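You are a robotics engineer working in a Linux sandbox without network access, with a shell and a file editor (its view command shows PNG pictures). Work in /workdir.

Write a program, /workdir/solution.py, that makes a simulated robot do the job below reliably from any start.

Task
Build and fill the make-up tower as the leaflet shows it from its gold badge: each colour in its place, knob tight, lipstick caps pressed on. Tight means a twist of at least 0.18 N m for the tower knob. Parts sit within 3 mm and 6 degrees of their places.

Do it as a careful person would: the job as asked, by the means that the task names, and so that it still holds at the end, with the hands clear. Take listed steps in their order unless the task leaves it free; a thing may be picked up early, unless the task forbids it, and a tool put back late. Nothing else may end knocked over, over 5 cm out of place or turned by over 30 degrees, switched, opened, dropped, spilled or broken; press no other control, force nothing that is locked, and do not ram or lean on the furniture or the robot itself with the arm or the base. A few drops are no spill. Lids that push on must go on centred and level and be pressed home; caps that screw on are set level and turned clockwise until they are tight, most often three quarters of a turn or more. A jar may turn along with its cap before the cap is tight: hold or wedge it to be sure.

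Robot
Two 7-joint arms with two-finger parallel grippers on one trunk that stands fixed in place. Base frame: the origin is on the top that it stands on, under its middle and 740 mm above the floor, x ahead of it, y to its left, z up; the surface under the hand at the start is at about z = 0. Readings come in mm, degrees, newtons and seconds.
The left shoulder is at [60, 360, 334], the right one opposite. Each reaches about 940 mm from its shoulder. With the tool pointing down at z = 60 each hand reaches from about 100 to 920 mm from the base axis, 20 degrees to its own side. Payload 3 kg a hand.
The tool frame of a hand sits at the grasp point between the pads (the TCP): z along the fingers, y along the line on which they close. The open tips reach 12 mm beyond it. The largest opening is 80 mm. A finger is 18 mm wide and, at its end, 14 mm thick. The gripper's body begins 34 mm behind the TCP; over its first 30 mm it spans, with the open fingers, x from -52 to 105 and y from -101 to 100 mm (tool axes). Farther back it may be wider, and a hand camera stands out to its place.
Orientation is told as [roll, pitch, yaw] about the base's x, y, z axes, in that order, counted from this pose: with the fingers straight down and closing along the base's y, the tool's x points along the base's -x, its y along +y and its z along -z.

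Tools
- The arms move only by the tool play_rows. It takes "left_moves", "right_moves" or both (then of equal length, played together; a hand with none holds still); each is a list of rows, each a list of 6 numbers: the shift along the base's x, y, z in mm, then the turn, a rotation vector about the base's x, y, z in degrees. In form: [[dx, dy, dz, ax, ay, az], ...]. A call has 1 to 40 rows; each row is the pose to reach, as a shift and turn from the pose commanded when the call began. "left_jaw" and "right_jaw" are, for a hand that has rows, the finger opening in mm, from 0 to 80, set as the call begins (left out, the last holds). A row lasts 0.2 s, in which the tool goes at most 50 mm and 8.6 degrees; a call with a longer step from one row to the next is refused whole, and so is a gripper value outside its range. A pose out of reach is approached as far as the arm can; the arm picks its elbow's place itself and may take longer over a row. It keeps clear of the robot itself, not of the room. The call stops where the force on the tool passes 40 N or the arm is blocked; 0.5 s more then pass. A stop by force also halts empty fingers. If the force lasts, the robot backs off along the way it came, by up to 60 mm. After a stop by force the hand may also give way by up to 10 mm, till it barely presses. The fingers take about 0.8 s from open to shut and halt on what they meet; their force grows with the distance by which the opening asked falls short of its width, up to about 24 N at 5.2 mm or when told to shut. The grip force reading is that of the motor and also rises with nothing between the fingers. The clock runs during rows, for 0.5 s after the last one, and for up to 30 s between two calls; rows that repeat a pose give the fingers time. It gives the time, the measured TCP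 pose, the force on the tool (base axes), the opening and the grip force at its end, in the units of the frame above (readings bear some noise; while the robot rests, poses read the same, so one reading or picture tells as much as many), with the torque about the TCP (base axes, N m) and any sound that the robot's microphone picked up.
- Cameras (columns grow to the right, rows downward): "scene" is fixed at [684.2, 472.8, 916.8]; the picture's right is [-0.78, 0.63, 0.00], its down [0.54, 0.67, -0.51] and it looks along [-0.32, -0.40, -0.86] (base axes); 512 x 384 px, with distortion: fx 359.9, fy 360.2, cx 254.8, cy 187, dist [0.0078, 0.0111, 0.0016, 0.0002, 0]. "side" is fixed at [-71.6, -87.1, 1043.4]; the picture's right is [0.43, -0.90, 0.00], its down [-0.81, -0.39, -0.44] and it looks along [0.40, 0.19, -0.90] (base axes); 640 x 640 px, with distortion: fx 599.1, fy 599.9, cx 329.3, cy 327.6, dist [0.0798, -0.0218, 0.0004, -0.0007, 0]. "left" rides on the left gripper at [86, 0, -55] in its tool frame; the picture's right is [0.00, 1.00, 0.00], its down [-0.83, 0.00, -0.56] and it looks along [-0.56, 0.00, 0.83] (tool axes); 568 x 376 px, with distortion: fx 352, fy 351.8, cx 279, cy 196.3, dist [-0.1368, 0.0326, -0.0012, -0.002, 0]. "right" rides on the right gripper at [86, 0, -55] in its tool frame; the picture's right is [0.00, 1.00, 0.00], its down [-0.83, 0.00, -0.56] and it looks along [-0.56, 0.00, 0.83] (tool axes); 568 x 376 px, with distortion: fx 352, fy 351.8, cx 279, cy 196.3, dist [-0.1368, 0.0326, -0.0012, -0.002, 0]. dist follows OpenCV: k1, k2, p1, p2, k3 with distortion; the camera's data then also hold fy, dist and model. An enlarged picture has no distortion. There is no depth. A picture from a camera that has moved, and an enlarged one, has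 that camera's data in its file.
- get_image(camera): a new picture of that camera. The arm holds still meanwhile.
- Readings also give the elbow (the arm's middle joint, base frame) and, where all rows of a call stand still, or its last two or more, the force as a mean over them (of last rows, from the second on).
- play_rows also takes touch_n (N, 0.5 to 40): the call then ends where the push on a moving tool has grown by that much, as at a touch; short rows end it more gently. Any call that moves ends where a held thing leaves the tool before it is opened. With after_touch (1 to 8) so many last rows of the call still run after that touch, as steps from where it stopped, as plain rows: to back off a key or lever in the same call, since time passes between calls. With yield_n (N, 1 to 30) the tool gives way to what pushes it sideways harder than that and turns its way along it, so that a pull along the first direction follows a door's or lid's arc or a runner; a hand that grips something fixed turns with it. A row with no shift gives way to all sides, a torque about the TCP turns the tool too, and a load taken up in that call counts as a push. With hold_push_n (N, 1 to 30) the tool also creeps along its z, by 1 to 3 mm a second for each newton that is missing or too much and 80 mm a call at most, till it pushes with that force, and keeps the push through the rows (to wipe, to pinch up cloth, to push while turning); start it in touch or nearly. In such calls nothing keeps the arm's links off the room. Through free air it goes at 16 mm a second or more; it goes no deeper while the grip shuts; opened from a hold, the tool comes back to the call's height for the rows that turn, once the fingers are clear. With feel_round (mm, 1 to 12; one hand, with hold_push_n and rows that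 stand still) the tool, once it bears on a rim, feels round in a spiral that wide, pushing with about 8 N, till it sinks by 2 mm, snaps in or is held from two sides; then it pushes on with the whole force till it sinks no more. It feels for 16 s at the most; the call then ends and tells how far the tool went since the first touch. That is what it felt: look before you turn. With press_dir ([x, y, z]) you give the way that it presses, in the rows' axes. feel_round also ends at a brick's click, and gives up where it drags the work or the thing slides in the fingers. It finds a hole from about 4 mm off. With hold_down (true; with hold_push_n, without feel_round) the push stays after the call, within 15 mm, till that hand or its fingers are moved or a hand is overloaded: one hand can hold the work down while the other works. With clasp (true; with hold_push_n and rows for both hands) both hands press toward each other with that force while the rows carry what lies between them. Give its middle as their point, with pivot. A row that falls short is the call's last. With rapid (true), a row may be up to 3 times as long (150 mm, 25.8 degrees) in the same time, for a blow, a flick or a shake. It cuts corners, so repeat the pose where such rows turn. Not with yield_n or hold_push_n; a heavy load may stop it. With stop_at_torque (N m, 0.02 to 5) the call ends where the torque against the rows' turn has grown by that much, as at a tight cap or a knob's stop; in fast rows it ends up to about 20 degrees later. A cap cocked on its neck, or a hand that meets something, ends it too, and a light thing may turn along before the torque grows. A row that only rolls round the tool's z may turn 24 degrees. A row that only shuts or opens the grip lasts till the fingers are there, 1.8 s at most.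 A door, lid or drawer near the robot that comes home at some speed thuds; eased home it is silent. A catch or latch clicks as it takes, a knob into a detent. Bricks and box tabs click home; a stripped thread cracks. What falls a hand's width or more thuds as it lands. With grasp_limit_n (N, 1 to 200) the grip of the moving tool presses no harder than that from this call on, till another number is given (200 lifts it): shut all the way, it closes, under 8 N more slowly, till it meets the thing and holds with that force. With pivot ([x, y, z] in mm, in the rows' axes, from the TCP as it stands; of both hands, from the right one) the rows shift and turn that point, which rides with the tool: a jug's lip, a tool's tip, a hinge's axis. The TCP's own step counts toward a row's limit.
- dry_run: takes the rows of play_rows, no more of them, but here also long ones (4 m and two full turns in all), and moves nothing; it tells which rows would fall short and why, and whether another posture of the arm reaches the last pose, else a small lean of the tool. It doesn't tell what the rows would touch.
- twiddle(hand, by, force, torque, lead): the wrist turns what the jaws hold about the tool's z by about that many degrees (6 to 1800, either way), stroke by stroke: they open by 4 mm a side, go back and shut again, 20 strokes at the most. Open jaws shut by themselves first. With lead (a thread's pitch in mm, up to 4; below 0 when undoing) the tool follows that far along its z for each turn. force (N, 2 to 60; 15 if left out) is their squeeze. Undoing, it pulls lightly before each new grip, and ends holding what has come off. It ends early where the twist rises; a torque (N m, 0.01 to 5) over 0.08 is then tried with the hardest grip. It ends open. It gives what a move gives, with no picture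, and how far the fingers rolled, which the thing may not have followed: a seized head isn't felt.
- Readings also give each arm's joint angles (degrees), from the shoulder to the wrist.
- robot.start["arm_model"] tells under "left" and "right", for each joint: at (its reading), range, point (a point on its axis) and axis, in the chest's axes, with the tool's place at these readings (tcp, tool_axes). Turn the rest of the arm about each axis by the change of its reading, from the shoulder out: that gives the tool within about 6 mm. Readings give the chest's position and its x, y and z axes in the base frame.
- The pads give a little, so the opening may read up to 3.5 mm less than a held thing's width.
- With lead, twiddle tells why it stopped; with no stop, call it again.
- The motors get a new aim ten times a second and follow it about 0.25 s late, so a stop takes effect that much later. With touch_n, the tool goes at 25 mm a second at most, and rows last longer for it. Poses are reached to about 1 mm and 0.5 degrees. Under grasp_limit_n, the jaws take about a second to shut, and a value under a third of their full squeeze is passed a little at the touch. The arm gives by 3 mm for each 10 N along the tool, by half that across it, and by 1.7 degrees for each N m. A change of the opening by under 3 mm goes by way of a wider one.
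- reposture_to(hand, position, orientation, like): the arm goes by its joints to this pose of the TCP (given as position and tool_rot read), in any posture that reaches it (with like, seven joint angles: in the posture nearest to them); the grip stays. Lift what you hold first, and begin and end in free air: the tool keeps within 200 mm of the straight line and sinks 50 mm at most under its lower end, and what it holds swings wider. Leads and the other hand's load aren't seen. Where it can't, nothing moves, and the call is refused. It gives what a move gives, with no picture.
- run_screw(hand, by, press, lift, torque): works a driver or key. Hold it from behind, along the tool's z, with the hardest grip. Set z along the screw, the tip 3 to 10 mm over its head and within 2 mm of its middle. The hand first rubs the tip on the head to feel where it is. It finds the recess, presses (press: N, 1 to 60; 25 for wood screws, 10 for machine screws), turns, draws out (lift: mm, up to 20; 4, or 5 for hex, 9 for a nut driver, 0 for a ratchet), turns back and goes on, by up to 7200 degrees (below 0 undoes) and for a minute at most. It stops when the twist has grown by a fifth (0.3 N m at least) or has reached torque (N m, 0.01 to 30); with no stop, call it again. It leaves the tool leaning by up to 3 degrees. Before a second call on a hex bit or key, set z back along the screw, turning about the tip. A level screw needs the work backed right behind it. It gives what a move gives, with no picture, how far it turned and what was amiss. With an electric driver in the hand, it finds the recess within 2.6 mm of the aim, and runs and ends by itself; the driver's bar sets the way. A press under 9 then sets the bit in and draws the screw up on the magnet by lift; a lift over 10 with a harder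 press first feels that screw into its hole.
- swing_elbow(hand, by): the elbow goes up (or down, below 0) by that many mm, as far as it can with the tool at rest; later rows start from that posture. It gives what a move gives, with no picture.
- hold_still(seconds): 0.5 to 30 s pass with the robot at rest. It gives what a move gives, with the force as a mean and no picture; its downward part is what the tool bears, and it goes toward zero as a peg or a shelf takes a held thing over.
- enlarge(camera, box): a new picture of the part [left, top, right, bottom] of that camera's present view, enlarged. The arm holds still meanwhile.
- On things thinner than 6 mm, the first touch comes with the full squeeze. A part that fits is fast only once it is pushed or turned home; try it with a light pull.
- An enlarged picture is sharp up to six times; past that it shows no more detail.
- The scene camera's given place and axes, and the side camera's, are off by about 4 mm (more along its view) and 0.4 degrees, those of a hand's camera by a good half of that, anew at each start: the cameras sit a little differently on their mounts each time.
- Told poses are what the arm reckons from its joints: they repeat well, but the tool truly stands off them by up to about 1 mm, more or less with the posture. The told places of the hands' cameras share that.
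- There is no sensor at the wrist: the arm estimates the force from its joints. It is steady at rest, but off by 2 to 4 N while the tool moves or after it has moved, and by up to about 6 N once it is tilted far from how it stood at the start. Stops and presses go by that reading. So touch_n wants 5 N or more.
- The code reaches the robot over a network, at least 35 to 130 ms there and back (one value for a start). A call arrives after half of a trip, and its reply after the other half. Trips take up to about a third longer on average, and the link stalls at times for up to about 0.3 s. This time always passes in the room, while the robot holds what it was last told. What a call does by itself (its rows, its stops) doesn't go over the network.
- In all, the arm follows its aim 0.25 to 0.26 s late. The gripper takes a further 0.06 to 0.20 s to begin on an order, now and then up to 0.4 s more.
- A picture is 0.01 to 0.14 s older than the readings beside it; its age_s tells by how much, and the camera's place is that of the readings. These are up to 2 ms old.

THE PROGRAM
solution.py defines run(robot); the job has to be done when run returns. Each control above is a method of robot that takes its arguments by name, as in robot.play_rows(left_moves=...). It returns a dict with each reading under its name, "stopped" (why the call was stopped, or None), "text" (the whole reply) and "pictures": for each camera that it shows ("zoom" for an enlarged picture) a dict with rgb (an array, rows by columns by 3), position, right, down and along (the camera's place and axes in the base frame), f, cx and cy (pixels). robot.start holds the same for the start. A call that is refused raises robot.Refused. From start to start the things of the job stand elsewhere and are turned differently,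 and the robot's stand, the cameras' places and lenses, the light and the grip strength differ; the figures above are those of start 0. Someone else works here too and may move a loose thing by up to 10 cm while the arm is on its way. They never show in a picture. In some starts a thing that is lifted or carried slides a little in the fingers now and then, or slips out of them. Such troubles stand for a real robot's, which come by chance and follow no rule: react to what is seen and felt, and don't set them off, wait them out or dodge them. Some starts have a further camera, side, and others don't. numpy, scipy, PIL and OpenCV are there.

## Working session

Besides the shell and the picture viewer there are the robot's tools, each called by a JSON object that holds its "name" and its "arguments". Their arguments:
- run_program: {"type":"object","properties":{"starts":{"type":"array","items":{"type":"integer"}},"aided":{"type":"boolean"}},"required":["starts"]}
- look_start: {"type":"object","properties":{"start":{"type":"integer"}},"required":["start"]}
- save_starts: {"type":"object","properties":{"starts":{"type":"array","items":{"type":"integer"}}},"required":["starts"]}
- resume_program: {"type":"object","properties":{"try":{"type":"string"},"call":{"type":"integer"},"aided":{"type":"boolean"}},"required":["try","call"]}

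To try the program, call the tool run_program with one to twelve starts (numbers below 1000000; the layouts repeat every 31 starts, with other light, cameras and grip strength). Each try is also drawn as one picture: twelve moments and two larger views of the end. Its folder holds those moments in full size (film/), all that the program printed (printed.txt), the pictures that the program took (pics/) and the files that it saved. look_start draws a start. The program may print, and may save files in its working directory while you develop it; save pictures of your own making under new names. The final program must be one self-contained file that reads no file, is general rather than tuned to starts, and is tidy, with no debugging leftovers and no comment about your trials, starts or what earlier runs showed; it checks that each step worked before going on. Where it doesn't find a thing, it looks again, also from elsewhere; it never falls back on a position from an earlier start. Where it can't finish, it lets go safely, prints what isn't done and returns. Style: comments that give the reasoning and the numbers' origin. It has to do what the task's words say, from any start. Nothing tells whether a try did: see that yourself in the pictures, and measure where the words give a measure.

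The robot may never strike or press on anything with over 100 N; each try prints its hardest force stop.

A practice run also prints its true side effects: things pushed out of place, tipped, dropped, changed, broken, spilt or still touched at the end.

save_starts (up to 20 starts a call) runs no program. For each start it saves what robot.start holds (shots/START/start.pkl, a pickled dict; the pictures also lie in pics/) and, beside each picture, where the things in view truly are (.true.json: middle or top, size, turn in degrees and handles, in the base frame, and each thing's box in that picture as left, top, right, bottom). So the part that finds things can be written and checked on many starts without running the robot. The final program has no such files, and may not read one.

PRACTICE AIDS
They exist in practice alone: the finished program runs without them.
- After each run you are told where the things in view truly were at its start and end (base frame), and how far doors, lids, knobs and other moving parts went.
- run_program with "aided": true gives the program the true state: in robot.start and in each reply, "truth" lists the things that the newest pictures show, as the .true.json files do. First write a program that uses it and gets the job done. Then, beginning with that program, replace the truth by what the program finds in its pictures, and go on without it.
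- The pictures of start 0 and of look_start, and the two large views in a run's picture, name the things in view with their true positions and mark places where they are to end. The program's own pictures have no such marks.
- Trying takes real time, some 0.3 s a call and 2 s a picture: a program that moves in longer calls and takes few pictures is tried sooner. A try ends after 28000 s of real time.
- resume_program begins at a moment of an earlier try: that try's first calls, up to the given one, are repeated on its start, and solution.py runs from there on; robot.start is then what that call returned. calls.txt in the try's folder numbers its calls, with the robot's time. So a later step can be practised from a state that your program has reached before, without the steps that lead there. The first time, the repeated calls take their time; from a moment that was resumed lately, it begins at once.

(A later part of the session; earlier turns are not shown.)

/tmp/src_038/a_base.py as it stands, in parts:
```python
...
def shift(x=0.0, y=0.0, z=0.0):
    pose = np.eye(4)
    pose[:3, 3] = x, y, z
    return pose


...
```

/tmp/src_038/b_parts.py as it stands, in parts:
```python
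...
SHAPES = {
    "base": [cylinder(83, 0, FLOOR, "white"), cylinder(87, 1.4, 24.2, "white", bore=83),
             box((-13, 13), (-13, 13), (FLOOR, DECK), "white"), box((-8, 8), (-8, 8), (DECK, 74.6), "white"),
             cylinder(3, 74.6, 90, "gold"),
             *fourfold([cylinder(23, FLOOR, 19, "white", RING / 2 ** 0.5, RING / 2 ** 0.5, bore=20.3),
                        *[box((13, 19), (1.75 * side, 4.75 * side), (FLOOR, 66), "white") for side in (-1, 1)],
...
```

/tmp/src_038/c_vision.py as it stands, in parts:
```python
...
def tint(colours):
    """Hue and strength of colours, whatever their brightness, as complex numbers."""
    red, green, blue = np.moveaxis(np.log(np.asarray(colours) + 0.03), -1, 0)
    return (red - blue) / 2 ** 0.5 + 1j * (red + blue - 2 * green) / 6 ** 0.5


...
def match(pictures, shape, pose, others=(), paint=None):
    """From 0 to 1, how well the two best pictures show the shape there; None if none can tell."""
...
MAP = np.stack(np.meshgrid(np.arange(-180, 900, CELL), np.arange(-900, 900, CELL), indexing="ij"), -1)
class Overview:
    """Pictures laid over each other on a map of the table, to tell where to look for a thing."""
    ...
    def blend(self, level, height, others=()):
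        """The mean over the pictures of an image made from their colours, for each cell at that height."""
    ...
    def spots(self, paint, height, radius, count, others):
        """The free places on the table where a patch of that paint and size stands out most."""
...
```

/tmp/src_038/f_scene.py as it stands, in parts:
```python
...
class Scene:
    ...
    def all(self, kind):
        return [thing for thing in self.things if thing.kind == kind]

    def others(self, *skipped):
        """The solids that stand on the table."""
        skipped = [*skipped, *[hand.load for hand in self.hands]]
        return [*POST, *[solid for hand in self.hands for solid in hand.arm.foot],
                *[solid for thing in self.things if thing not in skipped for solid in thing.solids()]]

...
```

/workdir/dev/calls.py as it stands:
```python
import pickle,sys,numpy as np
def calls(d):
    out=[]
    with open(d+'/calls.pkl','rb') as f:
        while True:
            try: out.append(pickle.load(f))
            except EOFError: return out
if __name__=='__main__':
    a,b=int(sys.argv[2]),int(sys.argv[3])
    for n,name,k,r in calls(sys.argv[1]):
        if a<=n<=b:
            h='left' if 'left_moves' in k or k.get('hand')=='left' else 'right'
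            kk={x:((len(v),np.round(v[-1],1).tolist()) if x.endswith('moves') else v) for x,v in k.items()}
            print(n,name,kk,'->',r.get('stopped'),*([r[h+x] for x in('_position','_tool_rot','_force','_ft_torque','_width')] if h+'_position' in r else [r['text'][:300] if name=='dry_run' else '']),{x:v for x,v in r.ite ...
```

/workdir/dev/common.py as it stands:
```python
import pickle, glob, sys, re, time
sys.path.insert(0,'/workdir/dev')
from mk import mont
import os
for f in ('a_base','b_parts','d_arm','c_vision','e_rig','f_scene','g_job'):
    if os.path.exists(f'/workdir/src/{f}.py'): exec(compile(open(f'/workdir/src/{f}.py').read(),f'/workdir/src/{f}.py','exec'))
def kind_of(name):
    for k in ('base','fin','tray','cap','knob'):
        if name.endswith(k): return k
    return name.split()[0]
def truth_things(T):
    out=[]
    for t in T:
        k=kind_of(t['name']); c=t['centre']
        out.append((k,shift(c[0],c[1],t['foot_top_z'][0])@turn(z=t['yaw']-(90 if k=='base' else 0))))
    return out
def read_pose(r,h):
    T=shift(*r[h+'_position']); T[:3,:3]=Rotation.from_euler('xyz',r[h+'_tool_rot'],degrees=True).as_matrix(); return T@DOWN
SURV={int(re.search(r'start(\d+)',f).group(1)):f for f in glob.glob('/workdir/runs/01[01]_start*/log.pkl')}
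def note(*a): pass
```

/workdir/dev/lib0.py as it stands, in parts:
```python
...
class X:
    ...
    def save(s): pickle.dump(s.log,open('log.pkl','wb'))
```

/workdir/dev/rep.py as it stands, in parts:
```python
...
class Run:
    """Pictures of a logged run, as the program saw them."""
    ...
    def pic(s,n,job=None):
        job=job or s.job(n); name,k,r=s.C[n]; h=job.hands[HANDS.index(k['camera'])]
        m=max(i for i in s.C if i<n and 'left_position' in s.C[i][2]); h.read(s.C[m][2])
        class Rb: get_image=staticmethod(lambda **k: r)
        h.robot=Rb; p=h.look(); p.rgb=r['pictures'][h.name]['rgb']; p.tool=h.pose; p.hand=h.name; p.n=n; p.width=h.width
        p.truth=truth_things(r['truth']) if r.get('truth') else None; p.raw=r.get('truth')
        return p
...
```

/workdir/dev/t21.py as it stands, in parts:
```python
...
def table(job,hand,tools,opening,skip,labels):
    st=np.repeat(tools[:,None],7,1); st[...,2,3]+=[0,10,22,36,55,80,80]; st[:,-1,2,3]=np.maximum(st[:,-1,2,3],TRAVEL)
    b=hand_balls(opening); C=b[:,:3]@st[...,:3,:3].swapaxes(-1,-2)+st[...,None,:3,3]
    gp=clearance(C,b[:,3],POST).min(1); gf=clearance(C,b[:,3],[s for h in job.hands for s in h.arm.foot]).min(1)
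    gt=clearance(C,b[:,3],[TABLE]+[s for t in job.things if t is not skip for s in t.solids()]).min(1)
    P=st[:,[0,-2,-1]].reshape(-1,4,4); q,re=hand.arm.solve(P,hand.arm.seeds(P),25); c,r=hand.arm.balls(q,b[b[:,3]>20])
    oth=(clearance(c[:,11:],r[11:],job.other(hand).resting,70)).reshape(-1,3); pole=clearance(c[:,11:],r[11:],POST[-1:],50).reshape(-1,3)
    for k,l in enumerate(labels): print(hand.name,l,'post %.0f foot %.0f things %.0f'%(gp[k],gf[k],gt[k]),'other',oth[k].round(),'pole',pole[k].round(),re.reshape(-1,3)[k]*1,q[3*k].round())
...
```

```bash
cd /workdir; n=$(find runs/038_start156 -name notes.txt); awk '$1>=105 && $1<=260' $n | cut -c1-330
```

```text
108 locate base [-0.27 0.95 -0.29 0.00 0.00 -0.25] 0.33
108 locate base [-0.00 0.00 -0.31 0.00 0.00 -0.00] 0.33
108 tower 0.33
110 locate base [0.01 -0.21 -0.45 0.00 0.00 -0.02] 0.37
110 tower 0.37
111 down [0.45 -0.60 -0.28 -0.00 0.18 0.08] [-1.70 0.90 2.90]
114 released 0.00
115 locate base [0.10 -0.23 -0.46 0.00 0.00 -0.12] 0.38
115 locate base [0.00 -0.01 -0.48 0.00 0.00 0.01] 0.38
115 tower 0.37
115 sits fin [0.26 -0.75 2.21 0.00 0.00 0.07] 0.71
115 DONE 4
115 plan directly black left <476.8 348.5 0.0|0.4> 22.0 0.88 3.4 53.2 [0.00 0.00 1.00]
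120 locate black [0.57 0.17 -0.49 0.00 0.00 0.04] 0.81
122 locate black [0.03 -0.01 -0.52 0.00 0.00 0.04] 0.06
122 TROUBLE Lost("the black pot isn't where it was")
132 black [[0.41 <119.9 423.2 0.0|-0.0>] [0.37 <150.0 322.4 0.0|-0.0>] [0.35 <219.9 619.2 0.0|0.1>] [0.35 <265.9 615.0 19.2|-71.6 s90.0>]]
139 examine black <119.9 423.2 0.0|-0.0> 2 [<110.9 422.2 0.0|0.0> <106.5 405.6 19.2|158.4 s90.0> <119.6 407.8 33.0|0.0 s180.0>] [0.35 0.18 0.08]
147 examine black <150.0 322.4 0.0|-0.0> 2 [<137.2 322.0 0.0|-0.0> <148.8 347.2 19.2|-6.9 s90.0> <152.6 332.9 33.0|0.0 s180.0>] [0.20 0.07 -0.00]
155 examine black <219.9 619.2 0.0|0.1> 2 [<219.8 633.2 0.0|-0.1> <204.9 622.1 19.2|131.7 s90.0> <218.9 628.8 33.0|-0.0 s180.0>] [0.09 0.09 0.01]
167 in tower black [<37.6 37.6 30.5|45.0> <-24.0 24.0 64.0|0.0>] 0.99 [<315.7 -41.7 -0.2|-118.4 s47.7> <363.4 -13.3 37.9|-169.4 s34.3>] [0.00 0.45]
167 plan by_clearing black left <373.7 -113.3 0.0|0.8> 0.00 1.44 0.83 34.6 [0.00 0.00 1.00]
169 UNTWIST right [34.6 -48.4 -23.5 121.5 -17.8 103.9 14.1] [-8.8 -41.9 -0.20 122.7 -0.50 99.2 -9.2] None
172 locate cap [0.34 0.15 -0.48 0.00 0.00 0.03] 0.73
174 locate cap [0.16 -0.27 -0.46 0.00 0.00 0.05] 0.78
176 grasp None 20.1 [0.12 0.07 0.20 0.05 -0.09 -0.18] [0.50 1.50 0.90]
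181 aside [0.91 -0.50 18.7 -0.13 0.00 -0.14]
185 released 0.00
185 TROUBLE Lost("the black pot can't be gripped")
198 again base [-0.43 -0.42 0.00 0.00 0.00 0.02] 0.51
198 still there black 0.33
209 black [[0.61 <387.5 403.7 0.0|0.0>] [0.61 <110.1 253.4 0.0|-0.0>] [0.47 <331.9 403.7 19.2|104.0 s90.0>] [0.37 <122.6 -270.8 0.0|0.0>]]
216 examine black <387.5 403.7 0.0|0.0> 2 [<383.8 408.9 0.0|0.1> <370.5 400.0 19.2|129.0 s90.0> <375.2 404.7 33.0|0.0 s180.0>] [0.27 0.10 0.02]
223 examine black <110.1 253.4 0.0|-0.0> 2 [<110.5 266.7 0.0|-0.0> <107.5 278.1 19.2|-19.2 s90.0> <121.8 253.0 33.0|-0.0 s180.0>] [0.10 0.10 0.02]
231 examine black <331.9 403.7 19.2|104.0 s90.0> 2 [<359.5 410.6 0.0|-0.0> <352.4 398.3 19.2|161.3 s90.0> <359.8 413.4 33.0|-0.0 s180.0>] [0.14 0.04 0.02]
237 examine black <122.6 -270.8 0.0|0.0> 2 [<112.1 -280.3 0.0|0.0> <110.9 -291.0 19.2|179.5 s90.0> <127.7 -265.2 33.0|0.0 s180.0>] [0.13 0.18 0.01]
249 in tower black [<37.6 37.6 30.5|45.0> <-24.0 24.0 64.0|-0.0>] 0.97 [<314.4 -41.4 4.6|-134.8 s40.2> <354.7 -14.1 41.3|-173.4 s35.5>] [0.00 0.38]
251 UNTWIST right [36.9 -49.5 -24.5 121.7 -19.0 104.1 15.6] [-9.0 -41.9 -0.20 122.7 -0.20 99.2 -9.1] None
```

```bash
cd /workdir; n=$(find runs/038_start156 -name notes.txt); awk '$1>=250 && $1<=400' $n | cut -c1-330; ls runs/038_start156/pics | sed -n 1,200p | tr '\n' ' '
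```

```text
251 UNTWIST right [36.9 -49.5 -24.5 121.7 -19.0 104.1 15.6] [-9.0 -41.9 -0.20 122.7 -0.20 99.2 -9.1] None
282 black [[0.74 <559.9 362.9 0.0|0.2>] [0.37 <312.9 657.8 19.2|101.7 s90.0>] [0.32 <663.7 -163.2 0.0|-0.0>] [0.24 <666.2 237.7 0.0|-0.0>]]
289 examine black <559.9 362.9 0.0|0.2> 2 [<560.6 363.4 0.0|0.8> <578.2 353.4 19.2|-119.9 s90.0> <563.6 360.1 33.0|-0.1 s180.0>] [0.84 0.38 0.07]
289 plan directly black left <560.6 363.4 0.0|0.8> 22.0 0.94 3.4 53.2 [0.00 0.00 1.00]
293 locate black [0.03 -0.63 -0.64 0.00 0.00 0.05] 0.81
295 locate black [0.23 0.14 -0.84 0.00 0.00 0.07] 0.82
297 grasp None 37.6 [0.16 0.36 0.15 0.05 0.09 -0.07] [-1.30 2.10 0.50]
301 locate base [0.73 -0.28 -0.41 0.00 0.00 0.12] 0.39
301 locate base [0.00 -0.00 -0.41 0.00 0.00 -0.00] 0.39
301 tower 0.39
303 locate base [0.07 -0.03 -0.33 0.00 0.00 0.00] 0.34
303 tower 0.34
304 down [0.90 -0.31 0.11 -0.02 0.02 -0.20] [0.00 -1.40 0.80]
307 released 0.00
308 locate base [0.55 -0.11 -0.31 0.00 0.00 0.11] 0.36
308 locate base [-0.00 0.02 -0.31 0.00 0.00 -0.04] 0.35
308 tower 0.36
308 sits black [0.22 -0.43 -1.09 0.00 0.00 0.00] 0.42
310 pressed black 0.40
311 DONE 5
311 plan directly yellow right <308.0 312.4 0.0|0.2> 22.0 1.25 3.1 53.2 [0.00 0.00 1.00]
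317 locate yellow [-0.47 -0.16 0.19 0.00 0.00 -0.02] 0.94
319 locate yellow [0.14 0.18 0.29 0.00 0.00 -0.04] 0.93
321 grasp None 38.0 [0.13 -0.38 0.35 0.09 0.16 0.22] [0.40 0.80 1.70]
326 locate base [-0.63 0.25 -0.36 0.00 0.00 -0.01] 0.41
326 locate base [0.03 0.06 -0.40 0.00 0.00 -0.09] 0.39
326 tower 0.39
328 locate base [-0.02 0.11 -0.54 0.00 0.00 0.01] 0.41
328 tower 0.41
329 down [0.11 -0.07 0.35 -0.05 0.11 0.14] [0.00 1.70 1.50]
332 released 0.00
333 locate base [0.08 0.07 -0.46 0.00 0.00 -0.01] 0.39
333 locate base [-0.03 0.01 -0.49 0.00 0.00 0.01] 0.38
333 tower 0.39
333 sits yellow [0.38 0.03 -0.39 0.00 0.00 0.00] 0.51
335 pressed yellow 0.02
336 DONE 6
336 plan directly green left <374.3 445.8 0.0|0.6> 22.0 0.93 3.1 53.2 [0.00 0.00 1.00]
338 UNTWIST right [24.3 -45.9 -18.8 122.3 -13.4 101.6 8.4] [-8.8 -41.9 -0.30 122.7 -0.50 99.1 -9.1] None
342 locate green [0.64 -0.12 -0.04 0.00 0.00 0.00] 0.85
344 locate green [0.06 -0.03 -0.09 0.00 0.00 0.01] 0.86
346 grasp None 38.0 [-0.23 -0.89 -0.25 0.12 -0.07 -0.03] [-1.30 0.70 -0.40]
350 locate base [0.45 -0.31 -0.21 0.00 0.00 0.24] 0.39
350 locate base [-0.07 0.06 -0.23 0.00 0.00 0.01] 0.36
350 tower 0.39
352 locate base [-0.04 -0.04 -0.34 0.00 0.00 -0.01] 0.36
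352 tower 0.40
353 down [0.84 -0.06 -0.26 -0.07 0.10 -0.10] [-2.20 1.60 0.40]
356 released 0.00
357 locate base [0.08 -0.07 -0.27 0.00 0.00 -0.01] 0.39
357 locate base [-0.07 0.05 -0.31 0.00 0.00 -0.01] 0.37
357 tower 0.38
357 sits green [1.01 -0.40 -0.77 0.00 0.00 0.00] 0.25
359 pressed green 0.10
360 DONE 7
360 plan directly blue right <224.2 -56.5 0.0|0.8> 22.0 1.01 3.5 53.2 [0.00 0.00 1.00]
365 locate blue [-0.18 0.96 -0.24 0.00 0.00 0.02] 0.93
367 locate blue [-0.06 0.08 -0.40 0.00 0.00 0.03] 0.90
369 grasp None 38.0 [0.23 -0.73 -0.05 0.17 0.25 -0.18] [1.30 2.50 1.90]
373 locate base [-0.54 0.28 -0.22 0.00 0.00 -0.38] 0.27
373 locate base [-0.14 -0.01 -0.28 0.00 0.00 -0.19] 0.28
373 tower 0.27
375 locate base [-0.05 -0.02 -0.43 0.00 0.00 -0.05] 0.25
375 tower 0.25
376 down [0.38 0.33 -0.02 -0.03 -0.02 0.22] [0.90 2.60 3.8]
379 released 0.00
380 locate base [0.18 0.14 -0.24 0.00 0.00 0.28] 0.31
380 locate base [-0.05 -0.08 -0.28 0.00 0.00 -0.10] 0.33
380 tower 0.31
380 sits blue [-0.48 1.42 -1.86 0.00 0.00 0.01] 0.48
382 pressed blue 0.30
383 DONE 8
383 plan directly tray right <478.0 205.7 0.0|-0.9> 0.00 1.34 3.6 41.8 [0.00 0.00 1.00]
387 locate tray [0.03 -0.12 -0.20 0.00 0.00 -0.02] 0.68
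389 locate tray [0.12 0.06 0.05 0.00 0.00 -0.02] 0.71
391 grasp None 27.4 [-0.13 0.12 -0.10 0.10 0.10 -0.43] [-0.40 0.60 2.80]
395 locate base [0.53 -0.59 -0.52 0.00 0.00 -0.00] 0.31
395 locate base [0.02 -0.01 -0.68 0.00 0.00 0.18] 0.36
395 tower 0.30
397 locate base [-0.09 0.29 -0.30 0.00 0.00 -0.03] 0.39
397 tower 0.31
398 down [0.65 0.42 0.00 0.07 -0.03 0.03] [0.10 0.90 2.40]
000_left.json 000_left.png 000_right.json 000_right.png 000_scene.json 000_scene.png 000_side.json 000_side.png 005_left.json 005_left.png 008_left.json 008_left.png 012_left.json 012_left.png 015_left.json 015_left.png 020_right.json 020_right.png 024_right.json 024_right.png 027_right.json 027_right.png 030_right.json 030_right.png 036_right.json 036_right.png 040_right.json 040_right.png 045_right.json 045_right.png 050_right.json 050_right.png 053_right.json 053_right.png 060_right.json 060_right.png 063_right.json 063_right.png 069_right.json 069_right.png 074_right.json 074_right.png 076_right.json 076_right.png 083_right.json 083_right.png 086_right.json 086_right.png 092_right.json 092_right.png 097_right.json 097_right.png 099_right.json 099_right.png 106_right.json 106_right.png 108_right.json 108_right.png 114_right.json 114_right.png 120_right.json 120_right.png 122_right.json 122_right.png 130_right.json 130_right.png 132_right.json 132_right.png 138_right.json 138_right.png 144_left.json 144_left.png 146_left.json 146_left.png 149_left.json 149_left.png 152_left.json 152_left.png 157_left.json 157_left.png 162_left.json 162_left.png 165_left.json 165_left.png 171_right.json 171_right.png 174_right.json 174_right.png 178_left.json 178_left.png 183_left.json 183_left.png 189_right.json 189_right.png 192_right.json 192_right.png 196_right.json 196_right.png 202_left.json 202_left.png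 204_left.json 204_left.png 222_right.json 222_right.png 226_right.json 226_right.png 231_right.json 231_right.png 236_left.json 236_left.png 239_left.json 239_left.png 243_left.json 243_left.png 247_left.json 247_left.png 251_left.json 251_left.png 255_right.json 255_right.png 259_right.json 259_right.png 264_left.json 264_left.png 267_left.json 267_left.png 270_left.json 270_left.png 273_left.json 273_left.png 279_right.json 279_right.png 282_right.json 282_right.png 286_right.json 286_right.png 292_left.json 292_left.png 295_left.json 295_left.png 298_left.json 298_left.png 301_left.json 301_left.png 304_left.json 304_left.png 308_right.json 308_right.png 311_right.json 311_right.png 314_right.json 314_right.png 317_right.json 317_right.png 320_right.json 320_right.png 325_left.json 325_left.png 328_left.json 328_left.png 332_left.json 332_left.png 334_left.json 334_left.png 340_left.json 340_left.png 342_left.json 342_left.png 348_left.json 348_left.png 357_right.json 357_right.png 359_right.json 359_right.png 367_right.json 367_right.png 369_right.json 369_right.png 374_right.json 374_right.png 383_left.json 383_left.png 385_left.json 385_left.png 392_left.json 392_left.png 394_left.json 394_left.png 399_left.json 399_left.png 407_right.json 407_right.png 409_right.json 409_right.png 416_right.json 416_right.png 418_right.json 418_right.png 423_right.json 423_right.png 
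```

```bash
cd /workdir; python3 - <<'E'
from PIL import Image
d='runs/038_start156/pics/'
names=['144_left','146_left','149_left','152_left','157_left','162_left','165_left','171_right','174_right']
W,H=568,376
im=Image.new('RGB',(W*3,H*3))
for i,n in enumerate(names):
    im.paste(Image.open(d+n+'.png'),((i%3)*W,(i//3)*H))
im.save('/tmp/m156.png')
E
sed -n 140,180p runs/038_start156/calls.txt | cut -c1-140
```

```text
140 268.1 s play_rows
141 269.5 s play_rows
142 269.7 s dry_run
143 275.9 s play_rows
144 276.0 s get_image
145 276.2 s dry_run
146 278.9 s play_rows
147 278.9 s get_image
148 284.6 s play_rows
149 284.8 s dry_run
150 289.2 s play_rows
151 289.3 s get_image
152 293.8 s play_rows
153 294.0 s dry_run
154 299.0 s play_rows
155 299.1 s get_image
156 305.5 s play_rows
157 305.7 s dry_run
158 310.7 s play_rows
159 313.9 s play_rows
160 314.0 s get_image
161 314.2 s dry_run
162 317.6 s play_rows
163 317.7 s get_image
164 317.9 s dry_run
165 323.0 s play_rows
166 324.4 s play_rows
167 324.5 s get_image
168 359.2 s play_rows
169 361.4 s reposture_to
170 361.5 s dry_run
171 366.1 s play_rows
172 366.2 s get_image
173 367.6 s play_rows
174 367.7 s get_image
175 370.6 s play_rows
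176 371.6 s play_rows
177 373.2 s play_rows
178 373.4 s dry_run
179 379.8 s play_rows
180 380.8 s play_rows
```

View /tmp/m156.png

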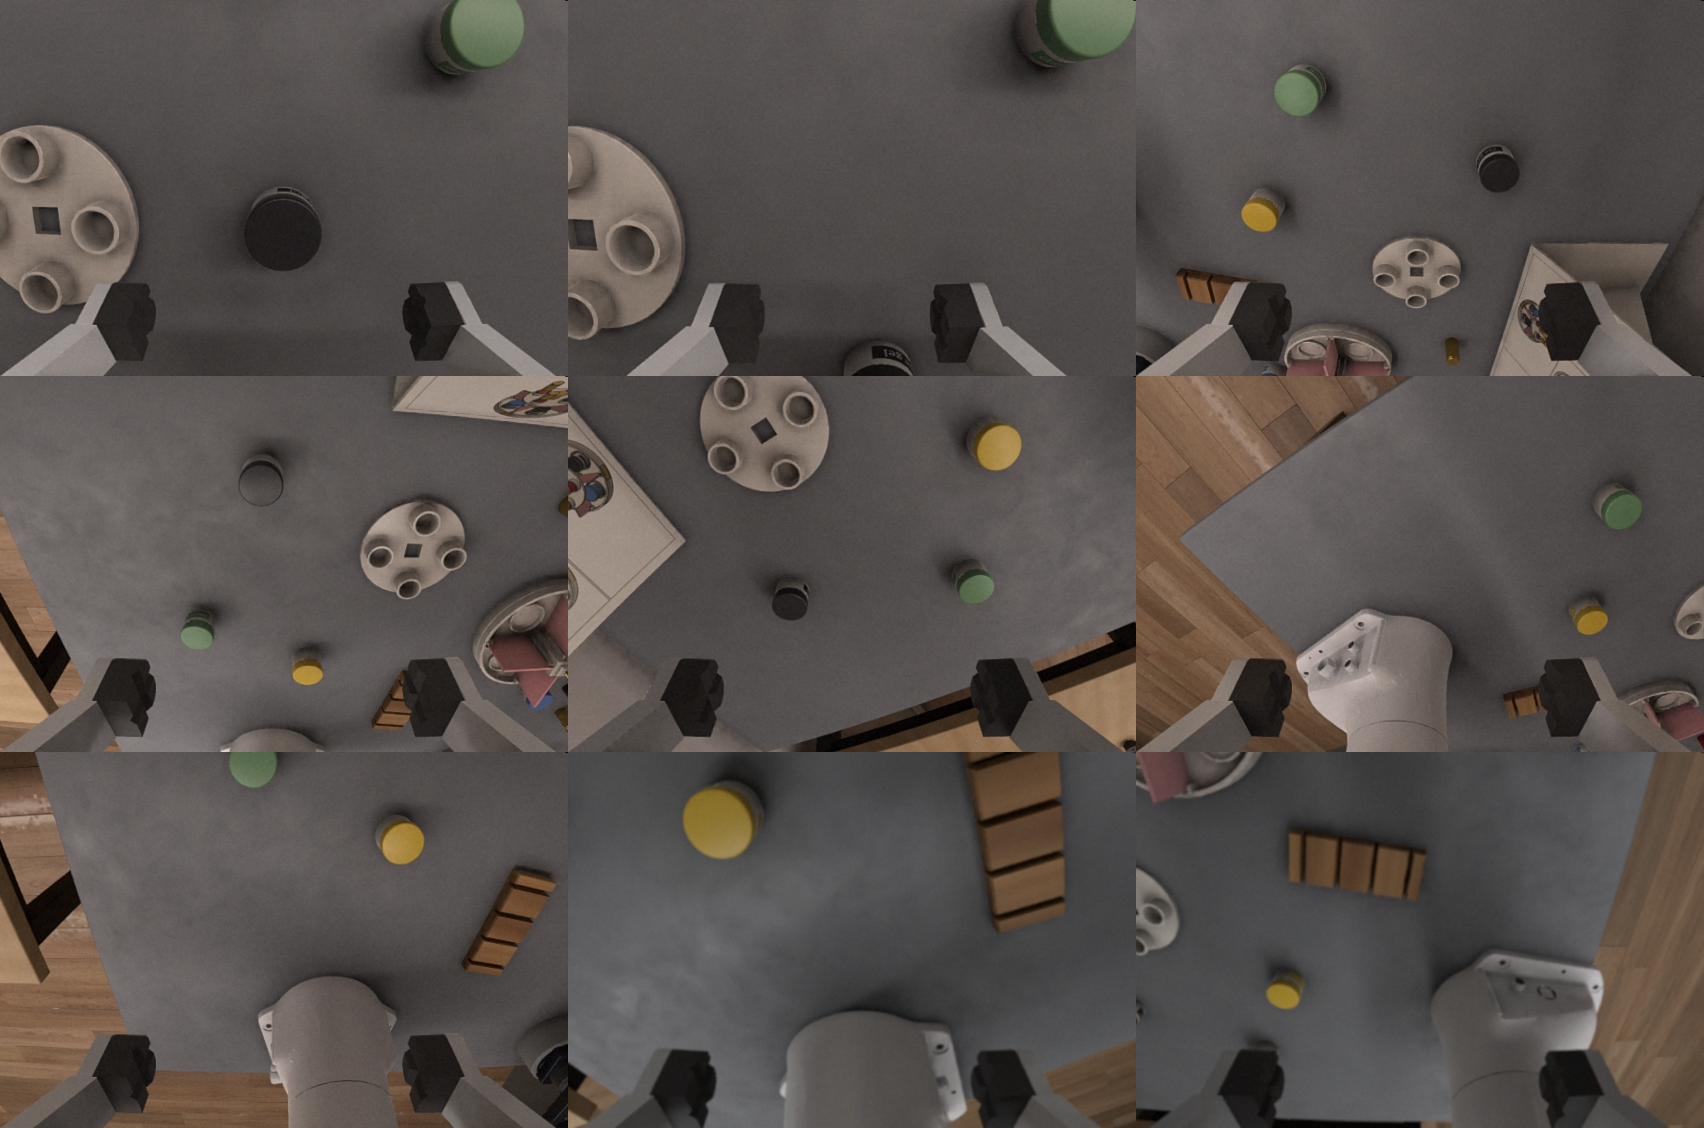

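```bash
cd /workdir; grep -n "class Overview" src/c_vision.py; sed -n '/^class Overview/,$p' src/c_vision.py; sed -n '/^def likeness/,/^class Picture/p' src/c_vision.py
```

```text
327:class Overview:
class Overview:
    """Pictures laid over each other on a map of the table, to tell where to look for a thing."""

    def __init__(self, pictures):
        self.pictures, self.lookups = pictures, {}
        # The table is grey; the floor and the furniture round it are wood.
        plain = self.blend(lambda colours: np.abs(tint(colours)) < 0.2, 0)
        cells = cv2.findNonZero((blurred(np.nan_to_num(plain), 15) > 0.8).astype(np.uint8))
        self.table = np.zeros(MAP.shape[:2], np.uint8)
        if cells is not None:
            cv2.fillConvexPoly(self.table, cv2.convexHull(cells), 1)
        floor = blurred(np.nan_to_num(1 - plain), 45) > 0.58 * blurred(np.isfinite(plain), 45) + 0.01
        self.table &= 1 - cv2.dilate(floor.astype(np.uint8), np.ones((5, 5)))

    def blend(self, level, height, others=()):
        """The mean over the pictures of an image made from their colours, for each cell at that height."""
        if height not in self.lookups:
            points = np.dstack([MAP, np.full(MAP.shape[:2], height)])
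            self.lookups[height] = [picture.pixels(points).astype(np.float32) for picture in self.pictures]
        total, views = np.zeros((2, *MAP.shape[:2]))
        for picture, pixels in zip(self.pictures, self.lookups[height]):
            shown = picture.inside(pixels) & (picture.at(pixels, picture.cover(others)) < 0.5)
            total += shown * picture.at(pixels, level(picture.colours).astype(np.float32))
            views += shown
        return total / np.where(views > 0, views, np.nan)

    def spots(self, paint, height, radius, count, others):
        """The free places on the table where a patch of that paint and size stands out most."""
        def level(colours):
            bright = np.log(colours.min(-1) + 0.03)
            if paint == "black":  # a black lid may shine like the table, but its rim is always dark
                darker = cv2.GaussianBlur(bright, (0, 0), 3) - bright
                return 8 * np.clip(darker - 0.04, 0, 0.2) * likeness(colours, paint)
            return bright if paint == "white" else likeness(colours, paint)

        levels = np.where(self.table, self.blend(level, height, others), np.nan)
        if paint == "white":  # what is lighter than its surroundings counts, what is darker may be a hollow in it
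            levels = (levels - blurred(np.nan_to_num(levels), 60) / (blurred(np.isfinite(levels), 60) + 1e-3)).clip(0)
        levels = np.nan_to_num(levels)
        line = np.arange(-int(radius / CELL) - 2, int(radius / CELL) + 3) * CELL / (1.2 * radius)
        dome = np.clip(1 - line ** 2 - line[:, None] ** 2, 0, 1)
        inner, outer = cv2.filter2D(levels, -1, dome / dome.sum()), blurred(levels, max(5, radius / 3))
        # It has to stand out on seven sides of eight: a neighbour may be alike, but a line isn't a patch.
        sides = [np.roll(outer, np.round(turn(z=45 * k)[:2, 0] * (1.3 * radius + 12) / CELL).astype(int), (0, 1))
                 for k in range(8)]
        patch = inner - np.sort(sides, 0)[-2]
        peaks = (inner == cv2.dilate(inner, np.ones((len(line) // 2 | 1,) * 2))) & (patch > 0.015)
        if not peaks.any():
            return []
        # A patch that hugs something else is more likely its shadow.
        room = clearance(np.c_[MAP[peaks], np.full(peaks.sum(), 10)][:, None], np.zeros(1), others, min(radius, 25))
        order = np.argsort(-patch[peaks] * room ** 2)
        return MAP[peaks][order[room[order] > 5][:count]]

    def leaflet(self):
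        """The leaflet's pose, from its foot: a straight step to white, 420 long and no longer."""
        level = self.blend(lambda colours: np.log(colours.min(-1) + 0.03), 0)
        steps = np.nan_to_num(np.clip(np.roll(level, -1, 0) - np.roll(level, 1, 0), -0.3, 0.3))
        along = np.arange(-300, 301, CELL)
        best, pose = 0, None
        for yaw in range(-30, 31):
            kernel = np.zeros((91, len(along)), np.float32)
            cells = carried(turn(z=yaw), np.c_[0 * along, along, 0 * along])[:, :2] / CELL
            rows, columns = np.round(cells + np.array(kernel.shape) // 2).astype(int).T
            kernel[rows, columns] = np.where(np.abs(along) < 210, 1, -1)
            scores = cv2.filter2D(steps, -1, kernel, borderType=cv2.BORDER_CONSTANT) * (MAP[..., 0] > 300)
            if scores.max() > best:
                best, pose = scores.max(), shift(*MAP.reshape(-1, 2)[scores.argmax()]) @ turn(z=yaw)
        return pose if best > 10 else None

    def width(self, side):
        """How far it is clear to that side: to the table's end if a wall shows beyond it, or as far as is seen."""
        warmth = self.blend(lambda colours: tint(colours).real, 0)[np.abs(MAP[:, 0, 0] - 330) < 230, ::side]
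        ys = side * MAP[0, ::side, 1]
        seen = (np.isfinite(warmth).mean(0) > 0.4) & (ys > NARROWEST - 20)
        ys, warmth = ys[seen], np.nanmedian(warmth[:, seen], 0)
        # Shadows leave a hue as it is: 0.01 at most for the table, 0.07 to 0.17 for a wall, 0.29 or more for the floor.
        beyond = warmth > 0.04
        note("width", side, ys[beyond][:1], warmth[beyond][:12:3], ys.max(initial=NARROWEST))
        if beyond.any() and np.median(warmth[beyond][:12]) < 0.23:
            return ys[beyond][0]
        return ys.max(initial=NARROWEST)

    def find(self, shape, paint, poses, others, tries=4):
        """Scores and poses of the likeliest places of a shape that rests in one of these poses."""
        paints = {solid.paint for solid in shape}
        clue = "white" if "white" in paints and slant(poses[0]) > 45 else paint  # a fallen pot shows little lid
        coloured = [solid for solid in placed(poses[0], shape) if solid.paint == clue]
        middle = np.mean([solid.pose[:3, 3] for solid in coloured], 0)
        radius = max((np.abs(solid.pose[:2, 3] - middle[:2]) + np.abs(solid.pose[:2, :3]) @ solid.half).max()
                     for solid in coloured)
        found = []
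        for spot in self.spots(clue, 10 * round(middle[2] / 10), radius, tries, others):
            trials = [shift(*spot) @ pose for pose in poses]
            pictures = nearest(self.pictures, trials[0], 3)
            pose = settle(pictures, shape, trials[::2], 28 + radius / 4, others, 2.2 + radius / 60)
            if len(poses) > 1 and (match(pictures, shape, pose, others) or 0) > 0.1:
                spot = (pose @ inverse(poses[0]))[:2, 3]
                pose = settle(pictures, shape, [shift(*spot) @ rest for rest in poses], 5, others, 2.2)
            point = carried(pose @ inverse(poses[0]), [[*middle[:2], 10]])
            if clearance(point, np.zeros(1), others) > min(radius, 19) - 8 - 10 * (slant(pose) > 45):
                found.append((match(pictures, shape, pose, others, paint) or 0, pose))
        return sorted(found, key=lambda item: -item[0])


def blurred(level, width):
    return cv2.GaussianBlur(level.astype(np.float32), (0, 0), width / CELL)


def nearest(pictures, pose, count):
    """The pictures that have this place nearest to their middle and not behind the fingers."""
    middle = carried(pose, [[0, 0, 15]])
    showing = [picture for picture in pictures if picture.shows(middle)[0]]
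    return sorted(showing, key=lambda picture: np.linalg.norm(picture.pixels(middle) - picture.centre))[:count]
def likeness(colours, paint):
    """From 0 to 1, how much the colours look like the paint. Shine and blur weaken a hue but keep it."""
    seen = tint(colours)
    if paint in ("white", "black"):
        return np.clip((0.25 - np.abs(seen)) / 0.1, 0, 1)
    wanted = tint(PAINTS[paint])
    seen = seen * np.conj(wanted) / abs(wanted)
    strong = np.clip(2.5 * seen.real / abs(wanted) - 0.5, 0, 1)
    return strong * np.exp(-(seen.imag / (0.03 + 0.2 * np.abs(seen))) ** 2)


def table_grey(rgb):
    """The table's colour. Whatever the camera's cast, it is the least warm of the large surfaces."""
    sample = rgb[::4, ::4].reshape(-1, 3) + 1.0
    hues = tint(sample)
    plain = np.abs(hues - np.percentile(hues.real, 25) - 1j * np.median(hues.imag)) < 0.22
    return np.median(sample[plain] if plain.any() else sample, 0)


def camera_pose(data):
    pose = shift(*data["position"])
    pose[:3, :3] = Rotation.from_matrix(np.column_stack([data["right"], data["down"], data["along"]])).as_matrix()
    return pose


class Picture:
```

```bash
cd /workdir; ls dev; cat dev/build.py; ls -la runs/038_start156; sed -n 1,40p dev/replay.py 2>/dev/null
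```

```text
__pycache__
blind.py
build.py
calls.py
col.py
common.py
dev
dims.py
ev.sh
f_job_old.py
g1.pkl
g2.pkl
g_job_v1.py
hard.py
harness.py
k0.py
k1.py
layouts.pkl
lib0.py
log.py
m.png
m2.png
m2.py
m3.py
m4.py
m5.py
meas.py
mk.py
mklay.py
mkstate.py
mock.py
mockall.sh
mont.py
ov.py
rep.py
room.py
runs
see.py
state.pkl
stops.py
surv.py
survey0.py
t1.py
t10.py
t11.py
t12.py
t13.py
t14.py
t15.py
t16.py
t17.py
t18.py
t19.py
t2.py
t20.py
t21.py
t22.py
t23.py
t24.py
t25.py
t26.py
t27.py
t28.py
t29.py
t3.py
t30.py
t31.py
t32.py
t33.py
t34.py
t35.py
t36.py
t37.py
t38.py
t39.py
t4.py
t40.py
t41.py
t42.py
t43.py
t44.py
t45.py
t46.py
t47.py
t48.py
t49.py
t5.py
t50.py
t51.py
t52.py
t53.py
t54.py
t55.py
t56.py
t57.py
t58.py
t59.py
t6.py
t60.py
t61.py
t62.py
t63.py
t64.py
t65.py
t66.py
t67.py
t68.py
t69.py
t7.py
t70.py
t71.py
t72.py
t8.py
t9.py
tr.py
unused.py
x1.py
x2.py
x3.py
x4.py
x5.py
x6.py
x7.py
x_drop.py
xc.py
import sys,re,base64
names=['a_base','b_parts','d_arm','c_vision','e_rig','f_scene','g_job']
s=''.join(open(f'/workdir/src/{n}.py').read() for n in names)
if len(sys.argv)>1 and sys.argv[1]=='final':
    open(sys.argv[2] if len(sys.argv)>2 else '/workdir/solution.py','w').write(re.sub(r'(?m)^ *note\(.*\n','',s))
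else:
    extra=sys.argv[1] if len(sys.argv)>1 else ''
    s+='\n'+open('/workdir/dev/harness.py').read()+'\n'+(open(extra).read() if extra else '')
    m=re.search(r"^RESUME='(.*)'",s,re.M)
    if m: s=s.replace(m.group(0),'RESUME=%r'%base64.b64encode(open(m.group(1),'rb').read()))
    open('/workdir/solution.py','w').write(s)
total 96288
drwxr-xr-x   4 agent agent     4096 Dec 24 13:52 .
drwxr-xr-x 141 agent agent     4096 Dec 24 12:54 ..
-rw-r--r--   1 agent agent 96738090 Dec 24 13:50 calls.pkl
-rw-r--r--   1 agent agent    16157 Jan  1  1970 calls.txt
drwxr-xr-x   2 agent agent     4096 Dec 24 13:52 film
-rw-r--r--   1 agent agent  1165314 Jan  1  1970 film.png
-rw-r--r--   1 agent agent    20238 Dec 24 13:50 notes.txt
drwxr-xr-x   2 agent agent    12288 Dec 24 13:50 pics
-rw-r--r--   1 agent agent        0 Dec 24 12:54 printed.txt
-rw-r--r--   1 agent agent   116010 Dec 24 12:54 solution.py
-rw-r--r--   1 agent agent    11745 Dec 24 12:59 state_0026_orient_.pkl
-rw-r--r--   1 agent agent    15109 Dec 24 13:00 state_0037_install_fin.pkl
-rw-r--r--   1 agent agent    13728 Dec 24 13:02 state_0056_install_fin.pkl
-rw-r--r--   1 agent agent    13948 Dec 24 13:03 state_0075_install_fin.pkl
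-rw-r--r--   1 agent agent    14808 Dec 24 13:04 state_0094_install_fin.pkl
-rw-r--r--   1 agent agent    17268 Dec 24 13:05 state_0115_install_black.pkl
-rw-r--r--   1 agent agent    15244 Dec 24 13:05 state_0122_lost21.pkl
-rw-r--r--   1 agent agent    18836 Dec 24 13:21 state_0185_lost21.pkl
-rw-r--r--   1 agent agent    22029 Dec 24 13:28 state_0311_install_yellow.pkl
-rw-r--r--   1 agent agent    24010 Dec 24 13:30 state_0336_install_green.pkl
-rw-r--r--   1 agent agent    23271 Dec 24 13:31 state_0360_install_blue.pkl
-rw-r--r--   1 agent agent    22052 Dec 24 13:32 state_0383_install_tray.pkl
-rw-r--r--   1 agent agent    22753 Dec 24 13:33 state_0402_install_knob.pkl
-rw-r--r--   1 agent agent    22974 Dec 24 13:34 state_0422_tighten_knob.pkl
-rw-r--r--   1 agent agent    24418 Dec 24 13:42 state_0569_install_purple.pkl
-rw-r--r--   1 agent agent    23679 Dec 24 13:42 state_0588_install_pink.pkl
-rw-r--r--   1 agent agent    25340 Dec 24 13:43 state_0608_install_orange.pkl
-rw-r--r--   1 agent agent    25881 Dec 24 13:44 state_0627_install_red.pkl
-rw-r--r--   1 agent agent    25782 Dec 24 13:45 state_0648_install_cap.pkl
-rw-r--r--   1 agent agent    27923 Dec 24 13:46 state_0670_install_cap.pkl
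-rw-r--r--   1 agent agent    26544 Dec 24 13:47 state_0692_install_cap.pkl
-rw-r--r--   1 agent agent    28525 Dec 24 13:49 state_0714_install_cap.pkl
```

```bash
cd /workdir; cat dev/harness.py; cat dev/rep.py; ls -t dev/*.py | head -5
```

```text
# ======== development harness
import pickle as _pk, time as _tm, sys as _sys, os as _os
def _fmt(v):
    if isinstance(v,np.ndarray) and v.shape==(4,4): return '<%.1f %.1f %.1f|%.1f%s>'%(*v[:3,3],heading(v),' s%.1f'%slant(v) if slant(v)>.05 else '')
    if isinstance(v,(np.ndarray,list,tuple)): return '['+' '.join(_fmt(x) for x in v)+']'
    if isinstance(v,(float,np.floating)): return ('%.2f' if abs(v)<3 else '%.1f')%v
    return str(v)
class Proxy:
    def __init__(s,robot,n=0): s.r=robot; s.start=robot.start; s.Refused=robot.Refused; s.n=n; s.last=None; s.npic=0; s.spent=0; s.t0=_tm.time(); s.simt=s.sim0=robot.start.get('time',0)
    def __getattr__(s,name):
        def f(**k):
            if s.simt-s.sim0>LIMIT: raise RuntimeError('time limit')
            t=_tm.time(); r=getattr(s.r,name)(**k); s.spent+=_tm.time()-t; s.n+=1; s.last=r; s.simt=r.get('time',s.simt)
            with open('calls.pkl','ab') as o: _pk.dump((s.n,name,k,r),o)
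            return r
        return f
_P=None
def note(*a):
    with open('notes.txt','a') as o: o.write('%d '%_P.n+' '.join(_fmt(x) for x in a)+'\n')
def snapshot(job,tag):
    d=dict(n=_P.n,start={k:v for k,v in _P.start.items() if k not in('pictures','text','truth')},done=len(STEPS)-len(_STEPS),walls=[tuple(w) for w in job.walls],
           things=[dict(kind=t.kind,pose=t.pose,on=job.things.index(t.on) if t.on else None,fixed=t.seated,tries=t.tries) for t in job.things],
           hands=[{k:((job.things.index(v) if v else None) if k=='load' else v) for k,v in vars(h).items() if k not in('robot','arm','resting')} for h in job.hands])
    _pk.dump(d,open(f'state_{_P.n:04d}_{tag}.pkl','wb'))
def restore(path):
    import base64; d=_pk.loads(base64.b64decode(path)); _P.start=d['start']; _P.n=d['n']
    job=Job(_P); job.things=[Thing(t['kind'],t['pose']) for t in d['things']]
    for x,t in zip(job.things,d['things']): x.on=None if t['on'] is None else job.things[t['on']]
    for x,t in zip(job.things,d['things']): x.seated=t.get('fixed',x.root().kind=='base' and x.on is not None); x.tries=t.get('tries',0)
    job.base=job.all('base')[0]; del _STEPS[:d['done']]; job.walls=[Solid(*w) for w in d.get('walls',[])]
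    for h,v in zip(job.hands,d['hands']):
        vars(h).update(v); h.load=job.things[h.load] if h.load is not None else None
    return job
RESUME=None
LIMIT=2000
_STEPS=list(STEPS)
def main(job):
    try: job.build(_STEPS)
    except Trouble as t: print('Stopped:',t,len(_STEPS)); note('STOPPED',t)
    job.withdraw()
_pers=Job.persist; _again=Scene.find_again
def _persist(self,step,*a):
    snapshot(self,step.__name__+'_'+getattr(a[0],'kind','')); return _pers(self,step,*a)
def _find_again(self,lost):
    snapshot(self,'lost%d'%self.things.index(lost)); return _again(self,lost)
Job.persist=_persist; Scene.find_again=_find_again
def run(robot):
    global _P
    _P=Proxy(robot)
    job=restore(RESUME) if RESUME else Job(_P)
    try: main(job)
    except Exception:
        import traceback; note(traceback.format_exc()); print(traceback.format_exc().splitlines()[-1][:100])
    note('END real',round(_tm.time()-_P.t0),'in calls',round(_P.spent),'sim',_P.simt,'cpu',round(_tm.process_time()))
from common import *
from calls import calls
class Run:
    """Pictures of a logged run, as the program saw them."""
    def __init__(s,pat):
        s.d=glob.glob(f'/workdir/runs/{pat}')[0]; s.C={n:(name,k,r) for n,name,k,r in calls(s.d)}
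        s.states={int(os.path.basename(f)[6:10]):pickle.load(open(f,'rb')) for f in glob.glob(s.d+'/state_*.pkl')}
    def state(s,n):
        ks=[k for k in s.states if k<=n]; return s.states[max(ks) if ks else min(s.states)]
    def job(s,n):
        d=s.state(n)
        class Rb: start=d['start']; Refused=RuntimeError
        job=Job(Rb)
        job.things=[Thing(t['kind'],t['pose']) for t in d['things']]
        for x,t in zip(job.things,d['things']): x.on=job.all('base')[0] if t.get('seated') else None if t.get('on') is None else job.things[t['on']]
        for x,t in zip(job.things,d['things']): x.seated=t.get('fixed',x.root().kind=='base' and x.on is not None)
        job.base=job.all('base')[0]; job.walls=[Solid(*w) for w in d.get('walls',[])]
        if not hasattr(s,'cal'):
            s.cal={}
            for h in job.hands:
                ns=[n for n,(name,k,r) in s.C.items() if name=='get_image' and k['camera']==h.name]
                if len(ns) and min(s.C)<5:
                    P=[s.pic(n,job) for n in ns[:12]]; h.width=80; h.calibrate(P[:5]); s.cal[h.name]=dict(mount=h.mount,greys=h.greys,offsets=h.offsets)
                else: s.cal[h.name]={k:d['hands'][HANDS.index(h.name)][k] for k in('mount','greys','offsets')}
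        for h in job.hands: vars(h).update({k:(list(v) if k!='mount' else v) for k,v in s.cal[h.name].items()})
        return job
    def pic(s,n,job=None):
        job=job or s.job(n); name,k,r=s.C[n]; h=job.hands[HANDS.index(k['camera'])]
        m=max(i for i in s.C if i<n and 'left_position' in s.C[i][2]); h.read(s.C[m][2])
        class Rb: get_image=staticmethod(lambda **k: r)
        h.robot=Rb; p=h.look(); p.rgb=r['pictures'][h.name]['rgb']; p.tool=h.pose; p.hand=h.name; p.n=n; p.width=h.width
        p.truth=truth_things(r['truth']) if r.get('truth') else None; p.raw=r.get('truth')
        return p
def draw(p,items,others=(),s=2,crop=None):
    im=cv2.resize((255*(p.rgb/255.)**.75).astype(np.uint8),None,fx=s,fy=s,interpolation=cv2.INTER_CUBIC)
    for shape,pose in items:
        o=Outline(p,shape,pose,list(others)); px=p.pixels(carried(pose,o.points))
        if not o.count: continue
        f=o.found(px[None],o.normals*np.maximum(.6*o.scale,1.3)[:,None])[0]
        for (u,v),x in zip((px+.5)*s-.5,f): cv2.circle(im,(int(round(u)),int(round(v))),0 if s<3 else 1,(0,255,0) if x>.2 else (255,255,0) if x>-.1 else (255,0,0),-1)
    if crop: im=im[int(crop[1]*s):int(crop[3]*s),int(crop[0]*s):int(crop[2]*s)].copy()
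    cv2.putText(im,str(p.n),(3,15),0,.5,(255,255,0),1); return im
def near(p,kind,pose): return min((q for k,q in p.truth if k==kind),key=lambda q:np.linalg.norm(q[:3,3]-pose[:3,3]))
dev/t72.py
dev/t71.py
dev/t70.py
dev/t69.py
dev/t68.py
```

```bash
cd /workdir/dev; export OMP_NUM_THREADS=1; cat > t73.py <<'E'
from rep import *
R=Run('038_start156')
ns=[n for n,(name,k,r) in R.C.items() if name=='get_image' and 122<n<=132]; print(ns)
job=R.job(122); job.things.remove(job.all('black')[0])
P=[R.pic(n,job) for n in ns]
ov=Overview(P); others=job.others()
i=np.linalg.norm(MAP-[560,363],axis=-1).argmin(); print('table',ov.table.ravel()[i])
print(ov.spots('black',30,19.6,10,others))
true=shift(560.6,363.4)
for p in P: print(match([p],SHAPES['black'],true,others,'black'))
print(match(P,SHAPES['black'],true,others,'black'))
plain=ov.blend(lambda c: np.abs(tint(c))<.2,0)
im=np.dstack([np.nan_to_num(plain)*255,ov.table*255,np.isfinite(plain)*128]).astype(np.uint8)
cv2.imwrite('/tmp/t73.png',cv2.resize(im,None,fx=2,fy=2))
E
python3 t73.py
```

```text
[125, 128, 132]
table 1
[[448.  36.]
 [140. 288.]
 [800. 164.]
 [672. 612.]
 [136. 432.]
 [716. 608.]
 [792. 224.]
 [360. 620.]
 [228. 608.]
 [772. 272.]]
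0.6211710157562301
0.5353085415138379
0.6379800059658376
0.6295755108610339
```

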